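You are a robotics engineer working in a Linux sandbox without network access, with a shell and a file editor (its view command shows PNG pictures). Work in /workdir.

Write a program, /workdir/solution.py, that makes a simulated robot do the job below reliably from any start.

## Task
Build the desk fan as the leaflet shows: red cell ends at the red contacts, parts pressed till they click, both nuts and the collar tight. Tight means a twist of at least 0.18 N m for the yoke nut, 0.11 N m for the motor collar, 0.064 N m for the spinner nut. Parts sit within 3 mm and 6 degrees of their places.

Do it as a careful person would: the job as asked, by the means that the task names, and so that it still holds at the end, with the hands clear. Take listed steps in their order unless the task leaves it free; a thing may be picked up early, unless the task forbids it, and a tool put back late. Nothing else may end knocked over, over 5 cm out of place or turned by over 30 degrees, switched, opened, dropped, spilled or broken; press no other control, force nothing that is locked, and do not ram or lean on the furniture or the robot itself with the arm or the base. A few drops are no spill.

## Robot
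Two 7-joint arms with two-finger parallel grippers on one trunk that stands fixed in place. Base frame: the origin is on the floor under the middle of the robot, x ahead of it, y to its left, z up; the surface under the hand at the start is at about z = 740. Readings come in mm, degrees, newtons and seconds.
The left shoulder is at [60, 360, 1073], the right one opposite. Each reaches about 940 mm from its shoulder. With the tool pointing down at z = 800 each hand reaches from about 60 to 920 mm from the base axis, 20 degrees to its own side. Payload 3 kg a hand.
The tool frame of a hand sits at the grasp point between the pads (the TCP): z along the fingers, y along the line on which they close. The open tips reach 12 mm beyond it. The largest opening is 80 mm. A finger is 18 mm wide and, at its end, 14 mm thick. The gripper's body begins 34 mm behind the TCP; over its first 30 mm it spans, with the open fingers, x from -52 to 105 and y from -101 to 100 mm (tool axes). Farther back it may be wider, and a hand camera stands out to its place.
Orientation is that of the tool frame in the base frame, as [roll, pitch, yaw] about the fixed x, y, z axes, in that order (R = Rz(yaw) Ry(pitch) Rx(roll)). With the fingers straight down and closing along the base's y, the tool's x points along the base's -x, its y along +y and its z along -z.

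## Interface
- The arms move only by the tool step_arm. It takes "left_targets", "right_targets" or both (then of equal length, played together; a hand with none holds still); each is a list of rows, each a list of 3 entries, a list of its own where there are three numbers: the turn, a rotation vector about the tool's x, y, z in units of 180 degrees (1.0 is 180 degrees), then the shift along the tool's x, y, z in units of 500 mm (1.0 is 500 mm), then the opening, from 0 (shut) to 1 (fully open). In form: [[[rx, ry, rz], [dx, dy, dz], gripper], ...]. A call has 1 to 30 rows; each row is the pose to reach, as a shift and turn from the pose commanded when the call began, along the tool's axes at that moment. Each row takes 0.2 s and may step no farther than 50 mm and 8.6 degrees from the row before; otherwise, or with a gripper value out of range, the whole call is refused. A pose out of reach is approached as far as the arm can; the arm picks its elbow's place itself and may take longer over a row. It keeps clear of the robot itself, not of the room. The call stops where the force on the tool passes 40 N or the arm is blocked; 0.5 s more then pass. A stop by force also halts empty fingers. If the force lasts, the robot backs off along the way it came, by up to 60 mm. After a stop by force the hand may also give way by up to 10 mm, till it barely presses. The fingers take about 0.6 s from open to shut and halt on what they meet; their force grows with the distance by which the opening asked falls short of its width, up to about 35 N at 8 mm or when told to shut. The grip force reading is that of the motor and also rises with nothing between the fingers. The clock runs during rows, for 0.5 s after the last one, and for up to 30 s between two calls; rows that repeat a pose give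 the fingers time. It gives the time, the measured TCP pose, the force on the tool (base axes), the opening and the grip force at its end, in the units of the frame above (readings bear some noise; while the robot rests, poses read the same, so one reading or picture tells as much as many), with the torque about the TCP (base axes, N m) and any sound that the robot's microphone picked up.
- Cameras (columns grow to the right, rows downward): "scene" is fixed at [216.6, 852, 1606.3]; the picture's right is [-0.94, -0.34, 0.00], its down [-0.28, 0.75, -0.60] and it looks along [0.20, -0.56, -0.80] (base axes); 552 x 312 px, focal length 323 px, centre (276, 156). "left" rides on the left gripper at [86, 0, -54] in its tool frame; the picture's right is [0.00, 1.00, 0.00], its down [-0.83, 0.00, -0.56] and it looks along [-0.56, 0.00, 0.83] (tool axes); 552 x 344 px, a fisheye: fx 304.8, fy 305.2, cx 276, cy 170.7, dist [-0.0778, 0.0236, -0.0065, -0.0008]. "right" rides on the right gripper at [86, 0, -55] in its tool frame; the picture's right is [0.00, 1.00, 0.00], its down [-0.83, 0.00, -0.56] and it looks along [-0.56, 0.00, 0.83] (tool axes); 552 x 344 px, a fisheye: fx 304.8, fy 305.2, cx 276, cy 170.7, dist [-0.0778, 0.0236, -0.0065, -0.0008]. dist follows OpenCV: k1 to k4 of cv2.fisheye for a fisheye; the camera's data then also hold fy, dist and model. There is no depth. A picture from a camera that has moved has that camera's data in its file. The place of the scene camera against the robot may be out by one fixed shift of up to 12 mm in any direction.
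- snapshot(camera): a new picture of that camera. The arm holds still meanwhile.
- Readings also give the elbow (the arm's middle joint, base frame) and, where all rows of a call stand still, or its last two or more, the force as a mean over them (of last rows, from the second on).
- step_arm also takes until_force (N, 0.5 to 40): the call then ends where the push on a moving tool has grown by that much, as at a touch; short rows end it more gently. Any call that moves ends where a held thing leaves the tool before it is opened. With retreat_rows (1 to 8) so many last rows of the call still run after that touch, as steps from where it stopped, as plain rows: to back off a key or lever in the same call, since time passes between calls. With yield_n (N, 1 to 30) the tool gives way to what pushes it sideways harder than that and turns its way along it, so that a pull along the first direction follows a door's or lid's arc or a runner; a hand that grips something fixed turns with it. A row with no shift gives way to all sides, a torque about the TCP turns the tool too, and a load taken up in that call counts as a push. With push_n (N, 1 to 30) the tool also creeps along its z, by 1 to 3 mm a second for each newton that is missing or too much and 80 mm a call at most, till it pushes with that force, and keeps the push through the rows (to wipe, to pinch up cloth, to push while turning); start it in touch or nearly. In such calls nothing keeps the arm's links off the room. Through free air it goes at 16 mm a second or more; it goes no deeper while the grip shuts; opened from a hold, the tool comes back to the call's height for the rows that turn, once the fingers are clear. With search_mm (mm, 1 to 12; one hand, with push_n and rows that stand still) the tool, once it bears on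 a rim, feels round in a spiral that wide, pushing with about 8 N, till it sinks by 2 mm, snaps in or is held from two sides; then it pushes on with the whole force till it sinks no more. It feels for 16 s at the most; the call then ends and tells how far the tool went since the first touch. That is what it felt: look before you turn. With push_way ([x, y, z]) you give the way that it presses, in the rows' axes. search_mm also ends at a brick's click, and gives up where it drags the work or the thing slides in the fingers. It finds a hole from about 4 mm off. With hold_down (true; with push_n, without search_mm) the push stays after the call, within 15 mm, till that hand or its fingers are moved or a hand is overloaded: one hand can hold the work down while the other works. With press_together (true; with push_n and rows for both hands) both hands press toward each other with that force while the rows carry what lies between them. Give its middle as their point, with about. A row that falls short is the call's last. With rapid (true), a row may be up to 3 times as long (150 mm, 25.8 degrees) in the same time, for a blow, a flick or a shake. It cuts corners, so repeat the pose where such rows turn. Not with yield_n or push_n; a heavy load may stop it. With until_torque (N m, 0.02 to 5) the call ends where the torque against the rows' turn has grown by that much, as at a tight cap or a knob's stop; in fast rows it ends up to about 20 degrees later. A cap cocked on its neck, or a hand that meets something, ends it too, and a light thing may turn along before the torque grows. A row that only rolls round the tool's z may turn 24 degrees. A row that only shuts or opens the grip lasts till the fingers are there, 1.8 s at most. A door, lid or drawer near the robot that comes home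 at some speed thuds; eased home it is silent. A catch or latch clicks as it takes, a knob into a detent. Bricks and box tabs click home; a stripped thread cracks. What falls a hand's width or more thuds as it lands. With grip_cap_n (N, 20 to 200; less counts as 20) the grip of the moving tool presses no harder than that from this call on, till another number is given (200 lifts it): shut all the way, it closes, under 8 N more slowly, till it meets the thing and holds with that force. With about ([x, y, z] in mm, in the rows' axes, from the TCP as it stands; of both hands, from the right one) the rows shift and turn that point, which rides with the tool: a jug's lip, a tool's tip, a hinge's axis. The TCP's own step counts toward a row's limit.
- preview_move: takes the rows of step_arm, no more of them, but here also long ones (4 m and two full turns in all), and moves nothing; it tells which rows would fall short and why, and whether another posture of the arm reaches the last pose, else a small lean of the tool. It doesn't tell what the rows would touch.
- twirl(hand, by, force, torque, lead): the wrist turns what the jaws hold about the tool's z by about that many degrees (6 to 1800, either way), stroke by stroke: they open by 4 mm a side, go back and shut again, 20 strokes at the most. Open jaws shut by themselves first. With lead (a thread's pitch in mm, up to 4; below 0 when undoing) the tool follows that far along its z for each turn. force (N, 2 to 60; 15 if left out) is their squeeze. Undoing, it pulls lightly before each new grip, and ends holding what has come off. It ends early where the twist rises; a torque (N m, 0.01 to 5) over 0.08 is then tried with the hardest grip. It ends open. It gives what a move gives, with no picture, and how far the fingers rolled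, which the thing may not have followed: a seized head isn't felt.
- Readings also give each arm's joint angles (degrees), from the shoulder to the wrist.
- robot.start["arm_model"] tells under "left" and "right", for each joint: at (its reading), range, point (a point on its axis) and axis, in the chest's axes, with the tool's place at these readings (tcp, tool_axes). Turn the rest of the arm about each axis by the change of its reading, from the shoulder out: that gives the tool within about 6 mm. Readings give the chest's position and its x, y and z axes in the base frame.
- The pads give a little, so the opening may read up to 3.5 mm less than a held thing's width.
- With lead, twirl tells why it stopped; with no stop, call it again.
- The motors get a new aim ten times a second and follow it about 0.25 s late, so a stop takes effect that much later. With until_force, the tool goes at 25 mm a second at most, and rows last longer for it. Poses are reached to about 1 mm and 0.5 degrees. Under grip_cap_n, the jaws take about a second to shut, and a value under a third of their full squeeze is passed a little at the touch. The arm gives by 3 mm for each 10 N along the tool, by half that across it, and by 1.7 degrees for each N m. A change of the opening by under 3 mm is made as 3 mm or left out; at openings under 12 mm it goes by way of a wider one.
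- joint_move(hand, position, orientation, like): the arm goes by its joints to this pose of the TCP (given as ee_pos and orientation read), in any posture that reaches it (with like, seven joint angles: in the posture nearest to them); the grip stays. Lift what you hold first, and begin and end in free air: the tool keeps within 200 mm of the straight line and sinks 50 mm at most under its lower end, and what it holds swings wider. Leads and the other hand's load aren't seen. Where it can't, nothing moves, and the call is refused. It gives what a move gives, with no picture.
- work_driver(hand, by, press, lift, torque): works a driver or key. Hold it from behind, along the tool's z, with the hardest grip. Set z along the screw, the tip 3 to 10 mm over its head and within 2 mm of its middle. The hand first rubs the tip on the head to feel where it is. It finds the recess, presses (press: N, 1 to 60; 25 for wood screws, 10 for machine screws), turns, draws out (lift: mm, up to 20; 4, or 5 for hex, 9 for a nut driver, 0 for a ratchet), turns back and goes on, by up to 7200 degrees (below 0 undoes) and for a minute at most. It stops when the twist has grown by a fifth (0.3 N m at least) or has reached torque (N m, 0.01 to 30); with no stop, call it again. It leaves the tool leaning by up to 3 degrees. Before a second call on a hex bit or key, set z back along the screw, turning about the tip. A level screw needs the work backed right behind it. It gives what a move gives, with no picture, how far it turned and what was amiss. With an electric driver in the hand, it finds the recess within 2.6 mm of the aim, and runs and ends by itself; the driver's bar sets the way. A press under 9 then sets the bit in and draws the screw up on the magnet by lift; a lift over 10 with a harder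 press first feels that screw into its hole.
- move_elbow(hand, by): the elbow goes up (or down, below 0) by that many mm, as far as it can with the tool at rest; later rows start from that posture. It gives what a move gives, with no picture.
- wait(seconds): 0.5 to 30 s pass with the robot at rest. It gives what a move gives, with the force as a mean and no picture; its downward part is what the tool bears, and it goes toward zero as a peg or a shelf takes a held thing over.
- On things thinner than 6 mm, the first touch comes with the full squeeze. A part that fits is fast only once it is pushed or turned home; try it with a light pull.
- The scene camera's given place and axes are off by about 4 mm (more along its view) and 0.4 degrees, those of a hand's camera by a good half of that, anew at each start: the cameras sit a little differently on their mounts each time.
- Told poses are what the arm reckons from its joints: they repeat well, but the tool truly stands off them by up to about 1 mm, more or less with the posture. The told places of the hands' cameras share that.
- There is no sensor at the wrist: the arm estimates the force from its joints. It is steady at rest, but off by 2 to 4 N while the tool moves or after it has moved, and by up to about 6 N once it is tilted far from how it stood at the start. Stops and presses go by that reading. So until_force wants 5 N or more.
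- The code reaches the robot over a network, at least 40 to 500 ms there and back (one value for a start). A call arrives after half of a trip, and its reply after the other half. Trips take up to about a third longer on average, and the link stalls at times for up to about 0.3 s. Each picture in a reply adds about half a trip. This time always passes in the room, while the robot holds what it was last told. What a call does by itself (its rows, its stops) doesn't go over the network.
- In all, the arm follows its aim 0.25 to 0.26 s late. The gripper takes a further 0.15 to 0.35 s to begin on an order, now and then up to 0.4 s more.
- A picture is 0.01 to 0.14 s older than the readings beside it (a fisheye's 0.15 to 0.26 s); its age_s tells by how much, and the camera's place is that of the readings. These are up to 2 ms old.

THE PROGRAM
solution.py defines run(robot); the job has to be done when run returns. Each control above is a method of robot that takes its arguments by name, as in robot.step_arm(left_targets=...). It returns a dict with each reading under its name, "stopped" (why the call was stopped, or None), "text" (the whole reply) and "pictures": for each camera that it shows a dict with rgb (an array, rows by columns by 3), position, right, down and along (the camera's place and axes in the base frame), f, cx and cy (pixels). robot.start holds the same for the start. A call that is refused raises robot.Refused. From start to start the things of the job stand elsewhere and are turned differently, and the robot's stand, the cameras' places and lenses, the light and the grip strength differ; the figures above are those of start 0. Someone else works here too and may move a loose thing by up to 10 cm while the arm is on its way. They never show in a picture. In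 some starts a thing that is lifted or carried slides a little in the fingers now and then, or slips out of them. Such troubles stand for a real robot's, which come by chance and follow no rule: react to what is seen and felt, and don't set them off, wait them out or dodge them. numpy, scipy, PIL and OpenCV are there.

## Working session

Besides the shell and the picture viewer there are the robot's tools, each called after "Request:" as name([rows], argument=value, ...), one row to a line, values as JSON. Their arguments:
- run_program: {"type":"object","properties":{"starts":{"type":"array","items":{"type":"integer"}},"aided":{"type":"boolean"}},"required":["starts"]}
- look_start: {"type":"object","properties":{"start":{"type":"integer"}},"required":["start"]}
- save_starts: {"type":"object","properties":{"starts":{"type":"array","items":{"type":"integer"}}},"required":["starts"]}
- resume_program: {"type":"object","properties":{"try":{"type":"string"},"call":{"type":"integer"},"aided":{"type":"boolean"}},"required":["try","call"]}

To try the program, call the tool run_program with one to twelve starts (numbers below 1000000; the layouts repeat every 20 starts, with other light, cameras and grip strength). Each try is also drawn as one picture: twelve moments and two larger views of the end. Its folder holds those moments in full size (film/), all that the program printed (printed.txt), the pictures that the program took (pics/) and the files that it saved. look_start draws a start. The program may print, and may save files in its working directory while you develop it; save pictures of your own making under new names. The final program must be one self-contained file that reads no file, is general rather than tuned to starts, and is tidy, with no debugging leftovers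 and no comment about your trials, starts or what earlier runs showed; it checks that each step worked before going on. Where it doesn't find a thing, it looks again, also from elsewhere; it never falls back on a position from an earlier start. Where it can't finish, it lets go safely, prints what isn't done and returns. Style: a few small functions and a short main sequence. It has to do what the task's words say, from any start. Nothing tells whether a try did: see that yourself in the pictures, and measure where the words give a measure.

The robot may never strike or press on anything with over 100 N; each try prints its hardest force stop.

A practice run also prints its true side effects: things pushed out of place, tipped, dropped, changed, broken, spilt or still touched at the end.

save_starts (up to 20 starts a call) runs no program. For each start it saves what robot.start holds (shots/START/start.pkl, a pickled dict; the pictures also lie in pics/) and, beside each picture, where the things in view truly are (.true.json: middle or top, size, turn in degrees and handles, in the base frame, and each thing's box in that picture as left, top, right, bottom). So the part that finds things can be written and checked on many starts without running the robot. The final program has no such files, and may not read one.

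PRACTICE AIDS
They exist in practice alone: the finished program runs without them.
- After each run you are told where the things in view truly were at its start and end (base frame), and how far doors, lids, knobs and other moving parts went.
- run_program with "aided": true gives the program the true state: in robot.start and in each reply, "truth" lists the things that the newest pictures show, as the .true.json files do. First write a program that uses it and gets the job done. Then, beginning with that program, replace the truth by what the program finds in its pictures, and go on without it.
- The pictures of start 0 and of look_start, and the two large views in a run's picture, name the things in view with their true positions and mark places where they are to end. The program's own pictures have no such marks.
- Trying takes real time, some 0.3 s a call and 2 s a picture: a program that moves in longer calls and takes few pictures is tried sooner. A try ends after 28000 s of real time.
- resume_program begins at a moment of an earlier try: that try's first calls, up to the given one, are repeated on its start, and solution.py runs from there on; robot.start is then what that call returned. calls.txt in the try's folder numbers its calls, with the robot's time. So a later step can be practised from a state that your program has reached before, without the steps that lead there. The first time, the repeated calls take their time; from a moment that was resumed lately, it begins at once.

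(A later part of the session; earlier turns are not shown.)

```bash
cd /workdir; cat src/d_see.py src/e_parts.py
```

```text
# ---------------------------------------------------------------- pictures and shapes

MAT, TEAL, GREEN, BLUE, RED, YELLOW, ORANGE, CREAM, GREY, BLACK = (1 << k for k in range(10))
STEEL, NOT_MAT = CREAM | GREY | BLACK, 2 * BLACK - 1 - MAT


def name_paints(rgb):
    """The paint of each pixel, judged against the green mat."""
    red, green, blue = np.moveaxis(rgb + 1, -1, 0)
    greenish = (green > 1.25 * red) & (green > blue)
    mat = np.median(rgb[greenish], axis=0) + 1 if greenish.sum() > 2000 else np.array([50.0, 85.0, 78.0])
    greener, bluer = (green - red) / (mat[1] - mat[0]), (blue - green + mat[1] - mat[2]) / (mat[1] - mat[0])
    like = ((np.abs(greener - 1) < 0.4) & (np.abs(bluer) < 0.3)).astype(np.float32)
    greener *= (cv2.blur(like, (91, 91)) + 0.05) / (cv2.blur(like * greener, (91, 91)) + 0.05)
    warmth, hue = 1 - blue / red, (green - blue) / np.maximum(red - blue, 1)
    rules = {BLUE: (bluer > 0.5) & (blue > 1.3 * red), GREEN: (greener > 0.9) & (bluer < -0.55), TEAL: greener > 1.33, MAT: greener > 0.42,
             RED: (red > 1.25 * green) & (hue < 0.27), ORANGE: (warmth > 0.3) & (hue < 0.54), YELLOW: (warmth > 0.3) | (warmth > 0.15) & (hue > 0.9),
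             CREAM: green > 1.55 * mat[1], BLACK: green < 0.65 * mat[1]}
    return np.select(list(rules.values()), list(rules), GREY)


class View:
    """A picture of a hand's fisheye camera. load: the shape and pose of what the hand holds, if anything."""

    def __init__(self, picture, mount_error, load=()):
        self.rgb = picture["rgb"].astype(np.float32)
        self.smooth = cv2.GaussianBlur(self.rgb, (0, 0), 0.7)
        self.told = shift(*picture["position"])
        self.told[:3, :3] = Rotation.from_matrix(np.array([picture[k] for k in ("right", "down", "along")]).T).as_matrix()
        self.pose = self.told @ mount_error
        self.focal, self.centre = np.array([picture["f"], picture["fy"]]), np.array([picture["cx"], picture["cy"]]) - 0.5
        self.dist = picture["dist"]
        self.tool, self.width, self.load = picture["tool"], picture["width"], load

    @property
    def eye(self):
        return self.pose[:3, 3]

    def project(self, points):
        local = (points - self.eye) @ self.pose[:3, :3]
        off_axis = np.hypot(local[..., 0], local[..., 1]) + 1e-9
        angle = np.minimum(np.arctan2(off_axis, local[..., 2]), 1.3)
        bent = angle * np.polyval([*self.dist[::-1], 1], angle ** 2)
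        return self.centre + self.focal * local[..., :2] * (bent / off_axis)[..., None]

    def sees(self, points, margin=4):
        """Which points lie in the picture and not behind the fingers."""
        u, v = np.moveaxis(self.project(points), -1, 0)
        inside = (np.abs(u - 275.5) < 276 - margin) & (np.abs(v - 171.5) < 172 - margin) & (np.hypot(u - 276, v - 171) < 305)
        local, eye = apply(inv(self.tool), points), apply(inv(self.tool), self.eye)
        for solid in fingers(self.width) if np.any(inside & (v > 200)) else ():
            inside &= ~solid.hides(local, eye)
        return inside

    @cached_property
    def paint_map(self):
        return name_paints(self.smooth)

    def paints(self, points, offsets=None):
        """The paints seen at points; with offsets, for each of these small shifts along the table."""
        pixels = self.project(points)
        if offsets is not None:
            pixels = pixels + np.tensordot(offsets, [self.project(points + step) - pixels for step in np.eye(3)[:2]], 1)
        u, v = np.moveaxis(np.rint(pixels).astype(int), -1, 0)
        return self.paint_map[v.clip(0, 343), u.clip(0, 551)]

    def colours(self, pixels):
        flat = pixels.reshape(-1, 2).astype(np.float32)
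        grid = np.pad(flat, ((0, -len(flat) % 1000), (0, 0))).reshape(-1, 1000, 2)
        found = cv2.remap(self.smooth, grid, None, cv2.INTER_LINEAR, borderMode=cv2.BORDER_REPLICATE)
        return found.reshape(-1, 3)[:len(flat)].reshape(*pixels.shape[:-1], 3)


def spaced(low, high, step):
    return np.linspace(low, high, int(np.ceil((high - low) / step)) + 1)


def slab(start, way, low, high):
    """Where along rays a coordinate enters and leaves an interval."""
    way = np.where(np.abs(way) < 1e-9, 1e-9, way)
    a, b = (low - start) / way, (high - start) / way
    return np.minimum(a, b), np.maximum(a, b)


class Round:
    """A cylinder or tube along z. Its edges to look for: t(op), b(ottom), s(ides), i(nner top)."""

    def __init__(self, radius, bottom, top, edges="tbs", bore=0.0, at=(0.0, 0.0)):
        self.radius, self.bottom, self.top, self.edges, self.bore = radius, bottom, top, edges, bore
        self.at = np.array([*at, 0.0])

    def outline(self, eye):
        lines = []
        for mark, radius, z in (("t", self.radius, self.top), ("b", self.radius, self.bottom), ("i", self.bore, self.top)):
            if mark in self.edges:
                a = np.linspace(0, 2 * np.pi, int(np.clip(radius * 4, 12, 140)), endpoint=False)
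                ring = np.c_[np.cos(a), np.sin(a), 0 * a]
                lines.append((self.at + radius * ring + z * UP, np.cross(UP, ring)))
        if "s" in self.edges:
            x, y, _ = eye - self.at
            z = np.linspace(self.bottom, self.top, int((self.top - self.bottom) / 1.5) + 3)[1:-1, None]
            for side in (-1, 1) if np.hypot(x, y) > self.radius else ():
                a = np.arctan2(y, x) + side * np.arccos(self.radius / np.hypot(x, y))
                lines.append((self.at + self.radius * np.array([np.cos(a), np.sin(a), 0]) + z * UP, UP + 0 * z))
        return lines

    def hides(self, points, eye):
        start, way = points - self.at, eye - points

        def within(radius):
            a, b = (way[..., :2] ** 2).sum(-1) + 1e-9, (start[..., :2] * way[..., :2]).sum(-1)
            half = np.sqrt(np.maximum(b * b - a * ((start[..., :2] ** 2).sum(-1) - radius ** 2), 0))
            return (-b - half) / a, (-b + half) / a

        (enter, leave), (near, far) = slab(start[..., 2], way[..., 2], self.bottom + 0.1, self.top - 0.1), within(self.radius - 0.1)
        enter, leave = np.maximum(np.maximum(enter, near), 0), np.minimum(np.minimum(leave, far), 1)
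        near, far = within(self.bore + 0.1 if self.bore else 0)
        return (enter < leave) & ~((near <= enter) & (leave <= far))

    def distance(self, points):
        out = np.linalg.norm((points - self.at)[:, :2], axis=1)
        radial = np.maximum(out - self.radius, self.bore - out if self.bore else -np.inf)
        return np.maximum(radial, np.maximum(self.bottom - points[:, 2], points[:, 2] - self.top))

    def surface(self, step):
        rings = [(r, z) for r in spaced(self.bore, self.radius, step) for z in spaced(self.bottom, self.top, step)
                 if r in (self.bore, self.radius) or z in (self.bottom, self.top)]
        return self.at + [(r * np.cos(a), r * np.sin(a), z) for r, z in rings for a in spaced(0, 2 * np.pi, step / max(r, 1.5 * step))]


class Block:
    """A box. Its edges to look for: those along x, y and z; with t, those of the top alone."""

    def __init__(self, x, y, z, edges="xyz"):
        self.low, self.high = np.sort([x, y, z]).T.astype(float)
        self.edges = edges

    def outline(self, eye):
        lines = []
        for axis in (k for k in range(3) if "xyz"[k] in self.edges):
            count = int(np.clip((self.high - self.low)[axis] / 1.5, 1, 30)) + 2
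            for corner in range(4):
                points = np.tile(np.where(np.roll([0, corner & 1, corner >> 1], axis), self.high, self.low), (count - 2, 1))
                points[:, axis] = np.linspace(self.low[axis], self.high[axis], count)[1:-1]
                if "t" not in self.edges or axis == 2 or points[0, 2] == self.high[2]:
                    lines.append((points, np.eye(3)[axis] + 0 * points))
        return lines

    def hides(self, points, eye):
        enter, leave = slab(points, eye - points, self.low + 0.1, self.high - 0.1)
        return np.maximum(enter.max(-1), 0) < np.minimum(leave.min(-1), 1)

    def distance(self, points):
        return np.maximum(self.low - points, points - self.high).max(1)

    def surface(self, step):
        grid = np.stack(np.meshgrid(*(spaced(a, b, step) for a, b in zip(self.low, self.high))), -1).reshape(-1, 3)
        return grid[self.distance(grid) > -1e-6]


def fingers(width):
    """What the fingers hide from the camera, in the tool frame."""
    inner = width / 2
    return [Block(x, side * np.array(y), z) for side in (-1, 1) for x, y, z in (
        ((-10, 10), (inner - 0.5, inner + 16), (-12, 13)), ((-12, 12), (inner + 3, inner + 30), (-40, -9)))]


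def finger_edges(width):
    """The clear edges on the camera's side of the fingers, in the tool frame."""
    lines = ((8.1, -3.5), (8.1, 7.0)), ((12.95, -3.5), (12.95, 7.0)), ((9.3, 8.65), (11.8, 8.65))
    points, tangents = [], []
    for side in (-1, 1):
        for line in lines:
            a, b = (np.array([10.85, side * (width / 2 + y), z]) for y, z in line)
            points.append(np.linspace(a, b, 16))
            tangents.append(np.tile((b - a) / np.linalg.norm(b - a), (16, 1)))
    return np.vstack(points), np.vstack(tangents)


def shown(view, points, items):
    """Which points a view shows in spite of some shapes, given with their poses."""
    seen = view.sees(points)
    for shape, pose in [*items, *view.load]:
        local, eye = apply(inv(pose), points), apply(inv(pose), view.eye)
        for solid in shape:
            seen &= ~solid.hides(local, eye)
    return seen


def visible_edges(shape, pose, view, others=()):
    """Points on a shape's edges that the view shows, and their directions, in the shape's frame."""
    eye = apply(inv(pose), view.eye)
    points, tangents = (np.vstack(column) for column in zip(*[line for solid in shape for line in solid.outline(eye)]))
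    seen = shown(view, apply(pose, points), [(shape, pose), *others])
    return points[seen], tangents[seen]


def painted(paint, *solids):
    """Gives solids their paint, and some points at which to look for it."""
    for solid in solids:
        points = solid.surface(np.ptp(solid.surface(8), axis=0).max() / 13)
        solid.paint, solid.marks = paint, points[np.random.default_rng(0).permutation(len(points))[:150]]
    return list(solids)


def paint_share(items, views, others=(), offsets=None):
    """How far the solids in view show their paints."""
    solids = [(solid, pose) for shape, pose in items for solid in shape]
    points = np.vstack([apply(pose, solid.marks) for solid, pose in solids])
    owner = np.repeat(np.arange(len(solids)), [len(solid.marks) for solid, _ in solids])
    wanted, right, count = np.array([solid.paint for solid, _ in solids])[owner], 0, 0
    for view in views:
        seen = np.flatnonzero(shown(view, points, [*items, *others]))
        seen = seen[::1 + len(seen) // 400]
        owns = np.eye(len(solids), dtype=np.float32)[owner[seen]]
        count += owns.sum(0)
        right += (view.paints(points[seen], offsets) & wanted[seen] > 0) @ owns
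    return np.sum(right / (count + 3), axis=-1) / (np.sum(count / (count + 3)) + 1e-9)


def across(view, points, tangents):
    """The pixels of edge points, and the unit steps along and across their edges."""
    pixels = view.project(points)
    along = view.project(points + 0.1 * tangents) - pixels
    along /= np.linalg.norm(along, axis=-1, keepdims=True) + 1e-9
    return pixels, along, along[..., ::-1] * [1, -1]


def find_edges(view, points, tangents, reach):
    """For each edge point, how many pixels aside the picture has an edge, and how clear that one is."""
    pixels, along, normal = across(view, points, tangents)
    steps = np.arange(-reach - 1.5, reach + 1.6, 0.5)
    profile = sum(view.colours((pixels + k * along)[:, None] + steps[:, None] * normal[:, None]) for k in (-1, 0, 1)) / 3
    slope = np.linalg.norm(profile[:, 4:] - profile[:, :-4], axis=2) / 2
    peaks = np.where((slope[:, 1:-1] >= slope[:, :-2]) & (slope[:, 1:-1] > slope[:, 2:]), slope[:, 1:-1], 0)
    best = np.argmax(np.sqrt(peaks) * np.exp(-0.5 * (steps[3:-3] / reach) ** 2), axis=1)
    left, top, right = (slope[np.arange(len(best)), best + k] for k in range(3))
    offset = steps[best + 3] + 0.25 * (left - right) / np.minimum(left - 2 * top + right, -1e-6)
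    clear = np.clip((peaks.max(1) > 0) * (top - 1.5) / 8, 0, 1)
    return np.clip(offset, -reach - 1, reach + 1), clear, normal


def edge_equations(view, pose, points, tangents, reach, pivot):
    """A row for each edge point: its pixels' change with the pivot's six motions and the camera's six,
    then the change that the picture asks for, then its weight."""
    points = apply(pose, points)
    offset, clear, normal = find_edges(view, points, tangents @ pose[:3, :3].T, reach)
    pull = np.stack([((view.project(points + e) - view.project(points - e)) * normal).sum(1) for e in np.eye(3) / 2], 1)
    moved, seen_from = (np.c_[pull @ frame[:3, :3], np.radians(np.cross(points - frame[:3, 3], pull)) @ frame[:3, :3]]
                        for frame in (pivot, view.pose))
    return np.c_[moved, -seen_from, offset, clear]


def fit(items, views, freedom, others=(), pivot=None, reaches=(6, 4, 3, 2, 2), mount_freedom=0.0):
    """Moves shapes, given with their poses, as one body onto the edges in the views.

    freedom: how far it may be off along and about the pivot's axes. With mount_freedom, the camera's place
    on the hand is found as well. Returns the motion and the share of the edges that are there."""
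    pivot = shift(*items[0][1][:3, 3]) if pivot is None else pivot
    spread = np.maximum(np.r_[freedom, np.broadcast_to(mount_freedom, 6)], 1e-3)
    motion, total, share = np.eye(4), np.zeros(12), 0.5
    edges = [(view, pose, *visible_edges(shape, pose, view, [*items[:k], *items[k + 1:], *others]))
             for view in views for k, (shape, pose) in enumerate(items)]
    for reach in reaches:
        table = [edge_equations(view, motion @ pose, points, tangents, reach, motion @ pivot)
                 for view, pose, points, tangents in edges if len(points)]
        for view in views if np.any(mount_freedom) else ():
            table.append(edge_equations(view, view.tool, *finger_edges(view.width), reach, pivot) * (np.arange(14) >= 6))
        if not table:
            break
        table = np.vstack(table)
        rows, offsets, weights, step = table[:, :12], table[:, 12], table[:, 13], np.zeros(12)
        for scale in (reach, reach / 2, reach / 4, reach / 4):
            trust = weights / (1 + ((offsets - rows @ step) / scale) ** 2) ** 2
            step = np.linalg.solve(rows.T @ (rows * trust[:, None]) + np.diag(spread ** -2.0),
                                   rows.T @ (trust * offsets) - total / spread ** 2)
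        total += step
        share = (2 + np.sum((np.abs(offsets - rows @ step) < 1.0) * np.minimum(1, 3 * weights))) / (4 + len(weights))
        motion = motion @ pivot @ shift(*step[:3]) @ turn(*step[3:6]) @ inv(pivot)
        for view in views if np.any(mount_freedom) else ():
            view.pose = view.pose @ shift(*step[6:9]) @ turn(*step[9:])
    return motion, share


# ---------------------------------------------------------------- the parts (mm, z = 0 where they stand)

ANY_YAW, ALONG_Y, ALONG_X = tuple(range(0, 360, 15)), (0, 180), (90, 270)
SIDES, TILTS = (-1, 1), (0, 15, -15, 30, -30, 45)

# The twist that is tight, the thread's length and turns, and the push that keeps the foot from turning along.
Thread = namedtuple("Thread", "twist length turns push")
# The grip along x for tipping a part, the turns about x in which it can rest, and how many are likely without a fall.
Side = namedtuple("Side", "point width tilts usual", defaults=((0, 90, 180), 1))


class Part:
    """A part, and what the leaflet says about it.

    onto, seat: the part that takes it, and its pose in that part's frame. entry: how far above its seat it
    begins to engage. grips: point, width and tool yaws. spins: the turns about z that make no difference.
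    press: the hardest push with which it is to be clicked home. short: the fingers leave it so far above
    its seat, and their tips press it. beds: the heights at which the axis of a rod may lie."""

    def __init__(self, name, shape, onto=None, seat=np.eye(4), entry=0.0, grips=(), spins=ANY_YAW,
                 press=0, short=0.0, thread=None, side=None, beds=(), grain=3.5):
        self.name, self.shape, self.onto, self.seat, self.entry = name, shape, onto, seat, entry
        self.grips, self.spins, self.press, self.short, self.thread = grips, spins, press, short, thread
        self.side, self.beds = side, beds
        self.hangs = any(np.hypot(*point[:2]) > 40 for point, _, _ in grips)
        self.cloud = np.vstack([solid.surface(grain) for solid in shape])
        self.pose, self.riders = None, []
        self.fast, self.tumbled, self.turned = False, False, 0.0

    @property
    def item(self):
        return self.shape, self.pose

    @property
    def home(self):
        return self.onto.pose @ self.seat

    def items(self, pose):
        """Its shape at a pose, with the shapes of all that is mounted on it."""
        return [(self.shape, pose)] + [(rider.shape, pose @ inv(self.pose) @ rider.pose) for rider in self.riders]

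    def points(self):
        return np.vstack([apply(part.pose, part.cloud) for part in (self, *self.riders)])

    def move_to(self, pose):
        for rider in self.riders:
            rider.pose = pose @ inv(self.pose) @ rider.pose
        self.pose = pose

    def stage(self, pose):
        """0 where it stands, 1 on its side, 2 upside down."""
        return int(lean(pose) + 45) // 90 if self.side else 0

    def rested(self, pose):
        """The same pose, but just touching the table."""
        return raised(pose, TABLE - apply(pose, self.cloud)[:, 2].min())

    def attitudes(self):
        """The ways in which it may rest on the table, but for its place and yaw."""
        if self.beds:
            return [shift(z=TABLE + bed) @ turn(x=-90) for bed in self.beds]
        tilts = self.side.tilts[:None if self.tumbled else self.side.usual] if self.side else (0,)
        return [self.rested(turn(x=tilt)) for tilt in tilts]

    def rests(self):
        """The ways in which it may rest on the table, in small steps of yaw."""
        step = 6 if self.cloud[:, 0].max() > 60 and self.spins != ANY_YAW else 15
        return [turn(z=yaw) @ attitude for attitude in self.attitudes()
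                for yaw in range(0, 360 // len(self.spins) if abs(attitude[2, 2]) > 0.9 else 360, step)]

    def nearest_rest(self, pose):
        rests = [shift(*pose[:2, 3]) @ turn(z=heading(pose)) @ attitude for attitude in self.attitudes()]
        return min(rests, key=lambda rest: apart(rest, pose) + angle_between(rest, pose))

    def is_aloft(self):
        """Whether it lies on something else than the table."""
        rest = self.nearest_rest(self.pose)
        return apart(rest, self.pose) > 3.5 or angle_between(rest, self.pose) > 8

    def settle(self):
        if not self.is_aloft():
            self.move_to(self.nearest_rest(self.pose))


def make_parts():
    """The foot, then the other parts in the leaflet's order."""
    def contacts(y):
        return (Block((29 * s, 41.1 * s), (y - 0.7, y + 0.7), (4.2, 18.7)) for s in SIDES)

    foot = Part("foot", painted(CREAM, Round(68.1, 3.9, 10.8, "tb", 62.4), Round(65, 10.8, 13.8, "i", 62.4), Round(64, 0, 4.2, ""))
                + painted(STEEL, Round(8.85, 4.2, 37), Round(3.9, 37, 58, "s"), *contacts(-30.3))
                + painted(RED | ORANGE, *contacts(38.2)), spins=(0,))
    board = Part("board", painted(GREY | CREAM, Block((13.1, 24.9), (-5.9, 5.9), (1.6, 11.7)), Round(2.4, 11.7, 26.5, "ts", at=(19, 0)))
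                 + painted(GREY | BLACK, Block((-24.9, -13.1), (-5.9, 5.9), (1.6, 11.7)), Round(1.2, 11.7, 27.2, "s", at=(-19, 0)))
                 + painted(BLUE, Block((-27, 27), (-7.9, 7.9), (0, 1.6))),
                 foot, shift(0, -44.1, 9.2), 6, [((0, 0, 18.5), 50, ALONG_X)], (0,), press=30,
                 side=Side((0, 0, 13), 53.6, (0, 101, -101), 3))
    cells = [Part("cell", painted(GREEN, Round(9.2, -32.4, 21.5)) + painted(RED, Round(9.2, 21.5, 32.4)),
                  foot, shift(35 * s, 4, 14.7) @ turn(x=-90), 7, [((0, -13, 0), 65, ALONG_Y)], (0,),
                  press=30, short=5, beds=(13.5, 9.2)) for s in SIDES]
    weight = Part("weight", painted(STEEL, Round(18.4, 0, 19.8, "tbsi", 9.7)), foot, shift(z=4.6), 53,
                  [((0, 0, 24), 36.8, ANY_YAW)], side=Side((0, 0, 15), 36.8, (0, 90)))
    cover = Part("cover", painted(CREAM, Round(68.2, 0, 15.3, "tb"), Block((-13.3, 13.3), (-13.3, 13.3), (15.3, 28.4)))
                 + painted(STEEL | MAT, Round(9.8, 15.3, 28.41, "t"))
                 + painted(BLACK | GREY | MAT, *(Round(4.1, 14, 15.51, "t", at=(19.1 * s, -44.3)) for s in SIDES)),
                 foot, shift(z=11.9), 32, [((0, 0, 31.5), 26.6, ALONG_X + ALONG_Y)], (0,), press=30)
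    button = Part("button", painted(TEAL, Round(6.5, 0, 8.2, "ts")), board, shift(-19, 0, 21.7), 8,
                  [((0, 0, 14), 13, ANY_YAW)], press=30, side=Side((0, 5.5, 8), 13))
    knob = Part("knob", painted(YELLOW, Round(10.4, 0, 12.5, "ts")), board, shift(19, 0, 21.3), 8,
                [((0, 0, 15), 21, ANY_YAW)], press=30, side=Side((0, 3, 11), 21))
    yoke = Part("yoke", painted(TEAL, *(solid for s in SIDES for solid in (
        Block((-21.2, 21.2), (14.2 * s, 21.2 * s), (0, 11.2)), Block((14.2 * s, 21.2 * s), (-14.2, 14.2), (0, 11.2), "y"),
        Block((21.2 * s, 78 * s), (-12.2, 12.2), (0, 11.2), "x"), Block((78 * s, 86 * s), (-12.1, 12.1), (0, 73.5)),
        *(Block((78 * s, 86 * s), (5.45 * t, 12.1 * t), (73.5, 96.5)) for t in SIDES)))),
        cover, shift(z=17), 14, [((82 * s, 0, 68), 24.2, (90 - 90 * s,)) for s in SIDES], (0, 180),
        side=Side((82, 0, 60), 8, (0, 96)))
    nut = Part("yoke nut", painted(STEEL, Round(19.7, 0, 17.8, "tb")), foot, shift(z=41.6), 17,
               [((0, 0, 22), 40, ANY_YAW)], thread=Thread(0.18, 7.0, 6.2, 14), side=Side((0, 0, 14), 40, (0, 90)))
    drum = Part("drum", painted(CREAM | GREY, Round(70.1, 14.8, 69, "tbi", 67.7), Round(20.6, 0, 21.5, "ti", 16.65), Round(62, 0, 10, ""),
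                                *(Block((70.1 * s, 86.3 * s), (-5.2, 5.2), (38.8, 49.2)) for s in SIDES)),
                yoke, shift(z=36), 24, [((0, 69 * s, 62), 2.5, ALONG_Y) for s in SIDES], (0, 180), press=30)
    caps = [Part("cap", painted(STEEL, Block((-15.4, 15.4), (-7.2, 7.2), (0, 14)), Block((-14.9, 14.9), (-6.7, 6.7), (14, 22.3))),
                 yoke, shift(82 * s, 0, 85.5) @ turn(z=90), 14, [((0, 0, 18), 31, ALONG_X)], (0, 180), press=18,
                 side=Side((0, 0, 16), 31, usual=2)) for s in SIDES]
    motor = Part("motor", painted(STEEL, Round(16, 0, 28), Round(16.01, 9.3, 21.3, "tb"), Round(2.4, 34, 65, "s"))
                 + painted(YELLOW | ORANGE, Round(7, 28, 34, "ts")), drum, shift(z=3.5), 19,
                 [((0, 0, 34), 32, ANY_YAW)], press=30, side=Side((0, 0, 18), 32, (0, 90), 2))
    collar = Part("collar", painted(STEEL, Round(25.1, 0, 21, "tbi", 9.2)), drum, shift(z=14), 9,
                  [((0, 0, 26.5), 51, ANY_YAW)], thread=Thread(0.11, 4.2, 3.1, 11), side=Side((0, 0, 14), 51))
    rotor = Part("rotor", painted(TEAL, Round(16.65, 0, 24, "ti", 3.1)) + painted(TEAL | MAT, Round(60, 2, 15, "", 16.65)),
                 motor, shift(z=34), 31, [((0, 0, 29), 33.3, ANY_YAW)])
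    spinner = Part("spinner nut", painted(ORANGE, Round(11.3, 0, 12, "ts")), motor, shift(z=58), 8,
                   [((0, 0, 16.5), 23, ANY_YAW)], thread=Thread(0.064, 6.5, 6.2, 8), side=Side((0, 3, 11), 23))
    guard = Part("guard", painted(CREAM, Round(70.1, 4, 7.4, "t", 63.8), Round(66, 0, 8.7, "i", 63.8), Round(20.95, 8, 20.7, "ti", 13.6))
                 + painted(STEEL | MAT, Round(63.8, 0, 7.4, "")), drum, shift(z=65), 6, [((0, 0, 27), 41.6, ANY_YAW)], press=30)
    badge = Part("badge", painted(YELLOW, Round(12.7, 0, 9.5, "ts"), Round(11, 9.5, 12, "t")),
                 guard, shift(z=17), 6, [((0, 0, 17.5), 25, ANY_YAW)], press=30, short=2.5, side=Side((0, 2, 10), 25))
    return [foot, board, *cells, weight, cover, button, knob, yoke, nut, drum, *caps, motor, collar, rotor, spinner, guard, badge]


def make_fixtures():
    """The leaflet's stand and the cells' tray."""
    return [Part("leaflet", painted(STEEL, Block((0, 1), (-210, 210), (0, 297)), Block((1, 110), (-208, 208), (70, 250), "")), grain=12),
            Part("tray", painted(STEEL, Block((-42, 42), (-24, 24), (0, 9), "")))]


CAMERA, GAZE = np.array([86.0, 0.0, -54.5]), np.array([-0.563, 0.0, 0.827])
HAND_BODY = [Block((-20, 20), (-102, 102), (-100, -34.5), ""), Block((-46, 46), (-46, 46), (-170, -100), ""),
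             Block((-55, -27), (-20, 20), (-100, -43.5), ""), Block((20, 100), (-20, 20), (-102, -66), ""),
             Block((72, 99), (-20, 20), (-66, -47), ""), Block((72, 109), (-20, 20), (-85, -56), "")]


def finger_shape(opening):
    inner = opening / 2
    return [Block((-x, x), (s * inner, s * (inner + y)), z, "") for s in SIDES for x, y, z in (
        (9, 14.5, (2, 12)), (10, 19, (-10, 2)), (11, 27, (-35, -10)))]


WIDE_HAND = HAND_BODY + [Block((-9, 9), (-60, 60), (-35, 12), "")]
```

```bash
cd /workdir; cat src/ea_find.py src/f_bench.py
```

```text
# ---------------------------------------------------------------- finding things

class Plan:
    """The table from above, in squares of 2 mm, as some views agree on it."""

    def __init__(self, views):
        self.views, self.area = views, True
        self.grid = np.stack(np.meshgrid(np.arange(130, 960, 2.0), np.arange(-490, 840, 2.0), TABLE + 6), -1)[:, :, 0]
        points = self.grid.reshape(-1, 3)
        self.paints, self.weights = np.zeros((2, len(views), len(points)), np.float32)
        for view, paints, weights in zip(views, self.paints, self.weights):
            slant = np.linalg.norm(points[:, :2] - view.eye[:2], axis=1) / (view.eye[2] - TABLE)
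            near = np.flatnonzero(slant < 1.3)
            near = near[view.sees(points[near])]
            paints[near], weights[near] = view.paints(points[near]), np.exp(-(slant[near] / 0.6) ** 2)
        self.paints, self.weights = self.paints.astype(np.int16), self.weights / (self.weights.sum(0) + 1e-9)

    def bound(self, leaflet):
        """Leaves out what is beyond the mat or behind the leaflet."""
        labels, _ = ndimage.label(ndimage.binary_opening(self.share(MAT) > 0.6, iterations=3))
        mat = cv2.findNonZero(np.uint8(labels == 1 + np.bincount(labels.ravel())[1:].argmax()))
        x, y, _ = np.moveaxis(apply(turn(z=-heading(leaflet)), self.grid - leaflet[:3, 3]), -1, 0)
        mat = cv2.fillConvexPoly(np.zeros(x.shape, np.uint8), cv2.convexHull(mat), 1)
        return ndimage.binary_erosion(mat, iterations=4) & ((x < -6) | (np.abs(y) > 220))

    def share(self, paint):
        return (self.weights * (self.paints & paint > 0)).sum(0).reshape(self.grid.shape[:2])

    def patches(self, paint):
        """The points of each patch of a paint, without the faint rim that tall things cast."""
        paint, level = (paint | STEEL, 0.65) if paint & STEEL else (paint, 0.3)
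        share = self.share(paint)
        labels, _ = ndimage.label(ndimage.binary_closing((share > level) & self.area, iterations=2))
        for k, box in enumerate(ndimage.find_objects(labels)):
            inside = np.where(labels[box] == k + 1, share[box], 0)
            if np.count_nonzero(inside) >= 6 and ndimage.binary_erosion(inside, np.ones((2, 2))).any():
                yield self.grid[box][inside > 0.7 * inside.max()]

    def best_views(self, point, radius, count=3):
        """The views that show a round place best."""
        ring = point + Round(radius, 0, 0).surface(radius / 2)
        merit = [view.sees(ring).mean() ** 3 / np.linalg.norm(view.eye - point) ** 2 for view in self.views]
        return [self.views[k] for k in np.argsort(merit)[::-1][:count] if merit[k] > 0.3 * max(merit)]


def span(points):
    """The middle and the diameter of the circle round some points, seen from above."""
    middle, radius = cv2.minEnclosingCircle(cv2.convexHull(points[:, :2].astype(np.float32)))
    return np.array(middle), 2 * radius


def judge(items, views, turns):
    """Fits shapes onto each view from a rough start. Returns how like them the thing is, and their motion."""
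    scores, motions = [], []
    for view in views:
        motion, edges = fit(items, [view], (6, 6, 0, 0, 0, 6 * turns), reaches=(8, 5, 3, 2))
        scores.append(edges * paint_share([(shape, motion @ pose) for shape, pose in items], [view]))
        motions.append(motion)
    return np.mean(scores), motions[np.argmax(scores)]


def likeliest(part, poses, views, reach, count=8):
    """Slides a part round each of the poses. Returns the few at which it shows its paints best."""
    offsets = np.stack(np.meshgrid(*[spaced(-reach, reach, max(1.5, reach / 10))] * 2), -1)
    shares = [cv2.GaussianBlur(paint_share(part.items(pose), views, offsets=offsets), (3, 3), 0.6) for pose in poses if views]
    order = np.argsort([-share.max() for share in shares])[:count]
    return [shift(*offsets.reshape(-1, 2)[shares[k].argmax()]) @ poses[k] for k in order if shares[k].max() > 0.15]


def recognise(part, plan, last_seen):
    """How like the part each fitting patch is, and each place where it was last seen, with its pose there."""
    for pose in last_seen:
        middle, size = span(apply(pose, part.cloud))
        views = plan.best_views(np.r_[middle, TABLE], size / 2 + 5)
        if views:
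            score, motion = judge(part.items(pose), views, len(part.rests()) > 1)
            yield score, motion @ pose
    first = part.shape[0].paint
    for paint, key in ((first, np.vstack([solid.marks for solid in part.shape[:2] if solid.paint == first])), (NOT_MAT, part.cloud)):
        rests = [(rest, *span(apply(rest, key))) for rest in part.rests()]
        for middle, size in map(span, plan.patches(paint)):
            starts = [shift(*(middle - at)) @ rest for rest, at, expected in rests if 0.7 * expected - 5 < size < 1.3 * expected + 8]
            views = plan.best_views(np.r_[middle, TABLE], size / 2 + 5)
            starts = likeliest(part, starts, views[:2], 42 if part.cloud[:, 2].max() > 66 else 6)
            tried = [(*judge(part.items(start), views[:1], len(rests) > 1), start) for start in starts]
            if tried:
                _, motion, start = max(tried, key=lambda entry: entry[0])
                score, last = judge(part.items(motion @ start), views, len(rests) > 1)
                yield score, last @ motion @ start


def identify(parts, plan):
    """Shares out the patches among parts. Returns the pose of each part that is found."""
    places, entries = [], {}
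    for part in {part.name: part for part in parts}.values():
        last_seen = [twin.pose for twin in parts if twin.name == part.name and twin.pose is not None]
        for score, pose in recognise(part, plan, last_seen):
            middle = span(apply(pose, part.cloud))[0]
            if not any(np.linalg.norm(middle - place) < 22 for place in places):
                places.append(middle)
            key = part.name, np.linalg.norm(middle - np.array(places), axis=1).argmin()
            entries[key] = max(entries.get(key, (0, None)), (score, pose), key=lambda entry: entry[0])
    scores = np.array([[entries.get((part.name, k), [0])[0] for k in range(len(places))] for part in parts])
    return {parts[n]: entries[parts[n].name, k][1] for n, k in zip(*linear_sum_assignment(scores, maximize=True)) if scores[n, k] > 0.22}


def find_leaflet(plan):
    """The leaflet's pose, by the straight edge on which it stands."""
    bare, best = plan.share(MAT).astype(np.float32), (-np.inf, None)
    for yaw in np.arange(-30, 31, 1.5):
        x, y, _ = np.moveaxis(apply(turn(z=-yaw), np.stack(np.meshgrid(*[np.arange(-240, 241, 2)] * 2, 0), -1)[:, :, 0]), -1, 0)
        inside, before = (x > 0) & (x < 16) & (np.abs(y) < 210), (x > -16) & (x < 16) & (np.abs(y) < 226)
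        match = cv2.filter2D(1 - 2 * bare, -1, np.float32(2.0 * inside - before), borderType=cv2.BORDER_CONSTANT)
        match[:, plan.grid[0, :, 0] < 450] = match[:, plan.grid[0, :, 0] > 930] = 0
        best = max(best, (match.max(), shift(*plan.grid.reshape(-1, 3)[match.argmax(), :2], TABLE) @ turn(z=yaw)), key=lambda entry: entry[0])
    return best[1] @ turn(y=30)


# ---------------------------------------------------------------- what is where, and what the hands can do

# A part's pose before it is taken, the tool's pose and the width there, the part's pose when let go and at rest.
Move = namedtuple("Move", "cost hand source pick width goal result home")
GAP = 5.0


class Bench:
    """The table as far as it is known."""

    def __init__(self, robot):
        self.left, self.right = self.hands = Hand(robot, "left"), Hand(robot, "right")
        self.parts = make_parts()
        self.foot = self.parts[0]
        self.leaflet, self.tray = self.fixtures = make_fixtures()
        self.spots, self.parked = None, set()
        self.surveys = self.setbacks = 0

    def named(self, *names):
        return [part for name in names for part in self.parts if part.name == name]

    def things(self, but=()):
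        held = [hand.held for hand in self.hands]
        return [part for part in self.parts + self.fixtures if part.pose is not None and part not in (*but, *held)]

    def cloud(self, but=()):
        return np.vstack([np.zeros((1, 3))] + [apply(part.pose, part.cloud) for part in self.things(but)])

    def travel(self, hand, goal, opening=None):
        """Takes a hand to the goal, no higher than needed. The other one gets out of the way first."""
        self.park(self.right if hand is self.left else self.left)
        self.parked.discard(hand)
        self.lead(hand, goal, opening)

    def park(self, hand):
        if hand not in self.parked:
            self.lead(hand, shift(*hand.chain.shoulder[:2], 1100) @ turn(z=55 if hand is self.left else -55) @ shift(400) @ DOWN)
            self.parked.add(hand)

    def lead(self, hand, goal, opening=None):
        """Leads a hand along a free route; by its joints where there is none or the arm falls short."""
        if apart(hand.aim, hand.pose) > 2.5:
            hand.aim = hand.pose
        legs = self.free_route(hand, goal) if hand.held or abs(hand.joints[2]) < 50 else None
        if legs:
            check(hand.play(sum(legs, []) + [goal] * 2, opening), "the arm was stopped on its way")
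        if not legs or not hand.is_at(goal):
            hand.swing(goal)
            check(hand.play(between(hand.aim, goal) + [goal] * 2, opening) and hand.is_at(goal), "the arm did not get there")

    def free_route(self, hand, goal):
        cloud, floor = self.cloud(), max(hand.aim[2, 3], goal[2, 3])
        if apart(hand.aim, goal) > 80:
            hanging = max((tool[2, 3] - apply(tool @ hand.hold, hand.held.cloud)[:, 2].min()
                           for tool in (hand.aim, goal) if hand.held), default=0)
            floor = max(floor, TABLE + 60 + max(15, hanging))
        for height in np.arange(floor, 1200, 30):
            legs = hand.chain.route(hand.joints, hand.aim, goal, height)
            if legs and all(room(WIDE_HAND, tool, cloud) > 18 and (not hand.held or room(hand.held.shape, tool @ hand.hold, cloud) > 18)
                            for tool in legs[1]):
                return legs
        return None

    # ---- planning

    def can_stand(self, hand, tool, opening, cloud):
        """Whether a hand can come down to a tool pose without touching anything."""
        if too_low(tool) > 0.2:
            return False
        joints = hand.chain.posture(tool)
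        if hand.chain.slack(joints) < 5 or hand.chain.slack(hand.chain.solve(raised(tool, 70), joints)) < 3:
            return False
        return arm_room(hand.chain, joints, cloud) > 10 and comes_down(tool, opening, cloud)

    def moves(self, hand, part, pose, goals, home=False):
        """The ways for a hand to take a part from a pose to one of the goals (cost, pose let go, pose at rest)."""
        others = self.cloud([part])
        around = np.vstack([others, apply(pose, part.cloud)])
        picks = list(grips(part, pose, (0,) if home and part.thread else TILTS))
        holds = np.array([inv(source) @ tool for _, source, tool, _ in picks])
        places = np.array([goal for _, goal, _ in goals]).reshape(-1, 4, 4) @ holds[:, None]
        drops = too_low(places)
        chance = np.random.default_rng(self.setbacks).uniform(0, 15 * self.setbacks, len(picks))
        costs = np.add.outer(chance + [cost + hand.chain.strain(tool) for cost, _, tool, _ in picks], [goal[0] for goal in goals]) + 30 * drops ** 2
        can_pick, tried = {}, set()
        for k, n in zip(*np.unravel_index(np.argsort(costs, axis=None, kind="stable"), costs.shape)):
            _, source, pick, width = picks[k]
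            if k not in can_pick:
                can_pick[k] = self.can_stand(hand, pick, width + 2 * GAP, around)
            if can_pick[k] and drops[k, n] < 8:
                place = raised(places[k, n], drops[k, n])
                key = (np.round(place, 2) + 0.0).tobytes()
                if key not in tried and self.can_stand(hand, place, width + 4, others) and can_carry(hand.chain, pick, place):
                    yield Move(costs[k, n] + hand.chain.strain(place), hand, source, pick, width, *goals[n][1:], home)
                tried.add(key)

    def free_spots(self, part, near, avoid, count=8):
        """Bare places on the table that the left hand reaches well, far from the poses to avoid."""
        grid = self.spots
        for pose in avoid:
            grid = grid[np.linalg.norm(grid - pose[:2, 3], axis=1) > 200]
        out = np.linalg.norm(grid - self.left.chain.shoulder[:2], axis=1)
        cloud, radius = self.cloud([part]), np.linalg.norm(part.cloud[:, :2], axis=1).max()
        gap = cKDTree(cloud[:, :2]).query(grid)[0] - radius
        cost = np.linalg.norm(grid - near[:2, 3], axis=1) / 3 + np.abs(out - 560) / 2 - 2 * np.minimum(gap, 70)
        spots = []
        for k in np.argsort(cost):
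            if gap[k] > 22 and 400 < out[k] < 740 and all(np.linalg.norm(grid[k] - spot) > 65 for spot in spots):
                spots.append(grid[k])
        return spots[:count]

    def put_downs(self, part, pose, tip=False, avoid=()):
        """The handiest moves that set a part on a free spot, as it lies or tipped by a quarter turn toward standing."""
        rest = part.nearest_rest(pose)
        rest = part.rested(turn(z=-heading(rest)) @ shift(*-rest[:3, 3]) @ rest)
        leaning = [(0, rest)]
        if tip:
            tilt, way = (0, np.sign(rest[2, 1])) if part.stage(pose) == 1 else (part.side.tilts[1], 1)
            rest = part.rested(turn(x=tilt))
            leaning = [(20 * left, part.rested(turn(x=tilt + way * left))) for left in (6, 12, 18, 24)]
        spots = [(15 * rank + abs(yaw) / 10, shift(*spot) @ turn(z=heading(pose) + yaw))
                 for rank, spot in enumerate(self.free_spots(part, pose, avoid)) for yaw in range(-180, 180, 30)]
        goals = [(far + awkward, spot @ attitude, spot @ rest) for far, spot in spots for awkward, attitude in leaning]
        for hand in self.hands:
            yield from handiest(self.moves(hand, part, pose, goals))

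    def onward(self, part, pose):
        """The handiest moves that bring a part on: to its seat if it stands, else toward standing."""
        if part.stage(pose):
            return self.put_downs(part, pose, tip=True)
        homes = [raised(part.home, part.short) @ turn(z=spin) for spin in part.spins]
        return handiest(self.moves(self.left, part, pose, [(0, home, home) for home in homes], home=True))

    def plan(self, part):
        """The next move for a part: one that brings it to its seat, or after which it can be brought on."""
        for moves in ([] if part.is_aloft() else self.onward(part, part.pose), self.put_downs(part, part.pose)):
            for move in moves:
                if move.home or any(self.onward(part, move.result)):
                    return move
        return None


def handiest(moves):
    return sorted(islice(moves, 14), key=lambda move: move.cost)


def can_carry(chain, pick, place):
    return chain.route(chain.posture(pick), pick, place, max(pick[2, 3], place[2, 3]) + 90) is not None


def grips(part, pose, tilts):
    """Each way to grip a part: its cost, the part's pose or one that looks the same, the tool's pose, the width."""
    stage = part.stage(pose)
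    choices = [(part.side.point, part.side.width, ALONG_X)] if stage else part.grips
    sources = [pose @ turn(z=spin) for spin in (part.spins[::2] if stage == 2 else (0,))]
    for source, tilt, (point, width, yaws) in product(sources, tilts, choices):
        corner = 12 * np.cos(np.radians(tilt)) + 9 * abs(np.sin(np.radians(tilt)))
        for yaw in yaws:
            tool = shift(*apply(source, point)) @ turn(z=heading(source) + yaw) @ turn(y=tilt) @ DOWN
            yield 3 * abs(tilt), source, raised(tool, max(corner - 12, TABLE + 1.5 + corner - tool[2, 3])), width


def room(shape, pose, cloud):
    """How far a shape keeps from a cloud of points."""
    local = apply(inv(pose), cloud[(np.abs(cloud - pose[:3, 3]).max(1) < 180) & (cloud[:, 2] > pose[2, 3] - 80)])
    return min(solid.distance(local).min(initial=100.0) for solid in shape)


def comes_down(tool, opening, cloud):
    """Whether a hand on its way straight down to a pose misses all points of a cloud."""
    body = cloud[(np.abs(cloud[:, :2] - tool[:2, 3]).max(1) < 190) & (cloud[:, 2] > TABLE + table_room(tool, HAND_BODY) - 3)]
    tips = cloud[(np.abs(cloud[:, :2] - tool[:2, 3]).max(1) < 45 + opening / 2) & (cloud[:, 2] > tool[2, 3] - 18)]
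    for points, boxes, margin in ((tips, finger_shape(opening), 0.6), (body, HAND_BODY, 2.0)):
        for box in boxes:
            enter, leave = slab(apply(inv(tool), points), -tool[2, :3], box.low - margin, box.high + margin)
            if np.any(np.maximum(enter.max(1), 0) < leave.min(1)):
                return False
    return True


def table_room(tools, boxes):
    corners = np.array([(box.low, box.high) for box in boxes])
    return tools[..., 2, 3] - TABLE + (corners * tools[..., None, None, 2, :3]).min(-2).sum(-1).min(-1)


def too_low(tools):
    """By how much tool poses have to be raised to keep the hand off the table."""
    return np.maximum(0, np.maximum(1.2 - table_room(tools, WIDE_HAND), 2.7 - table_room(tools, HAND_BODY)))


def arm_room(chain, joints, cloud):
    """How far the wrist and the forearm keep from the table, the other arm and a cloud of points."""
    tool, points, _ = chain.forward(joints)
    spine = np.vstack([np.linspace(points[3], points[5], 7), apply(tool, (0, 0, -195))])
    other_arm = np.linalg.norm(spine[:, :2] - chain.shoulder[:2] * [1, -1], axis=1).min() - 160
    return min(spine[:, 2].min() - TABLE, other_arm, cKDTree(spine).query(cloud[::8])[0].min(initial=200.0)) - 70
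```

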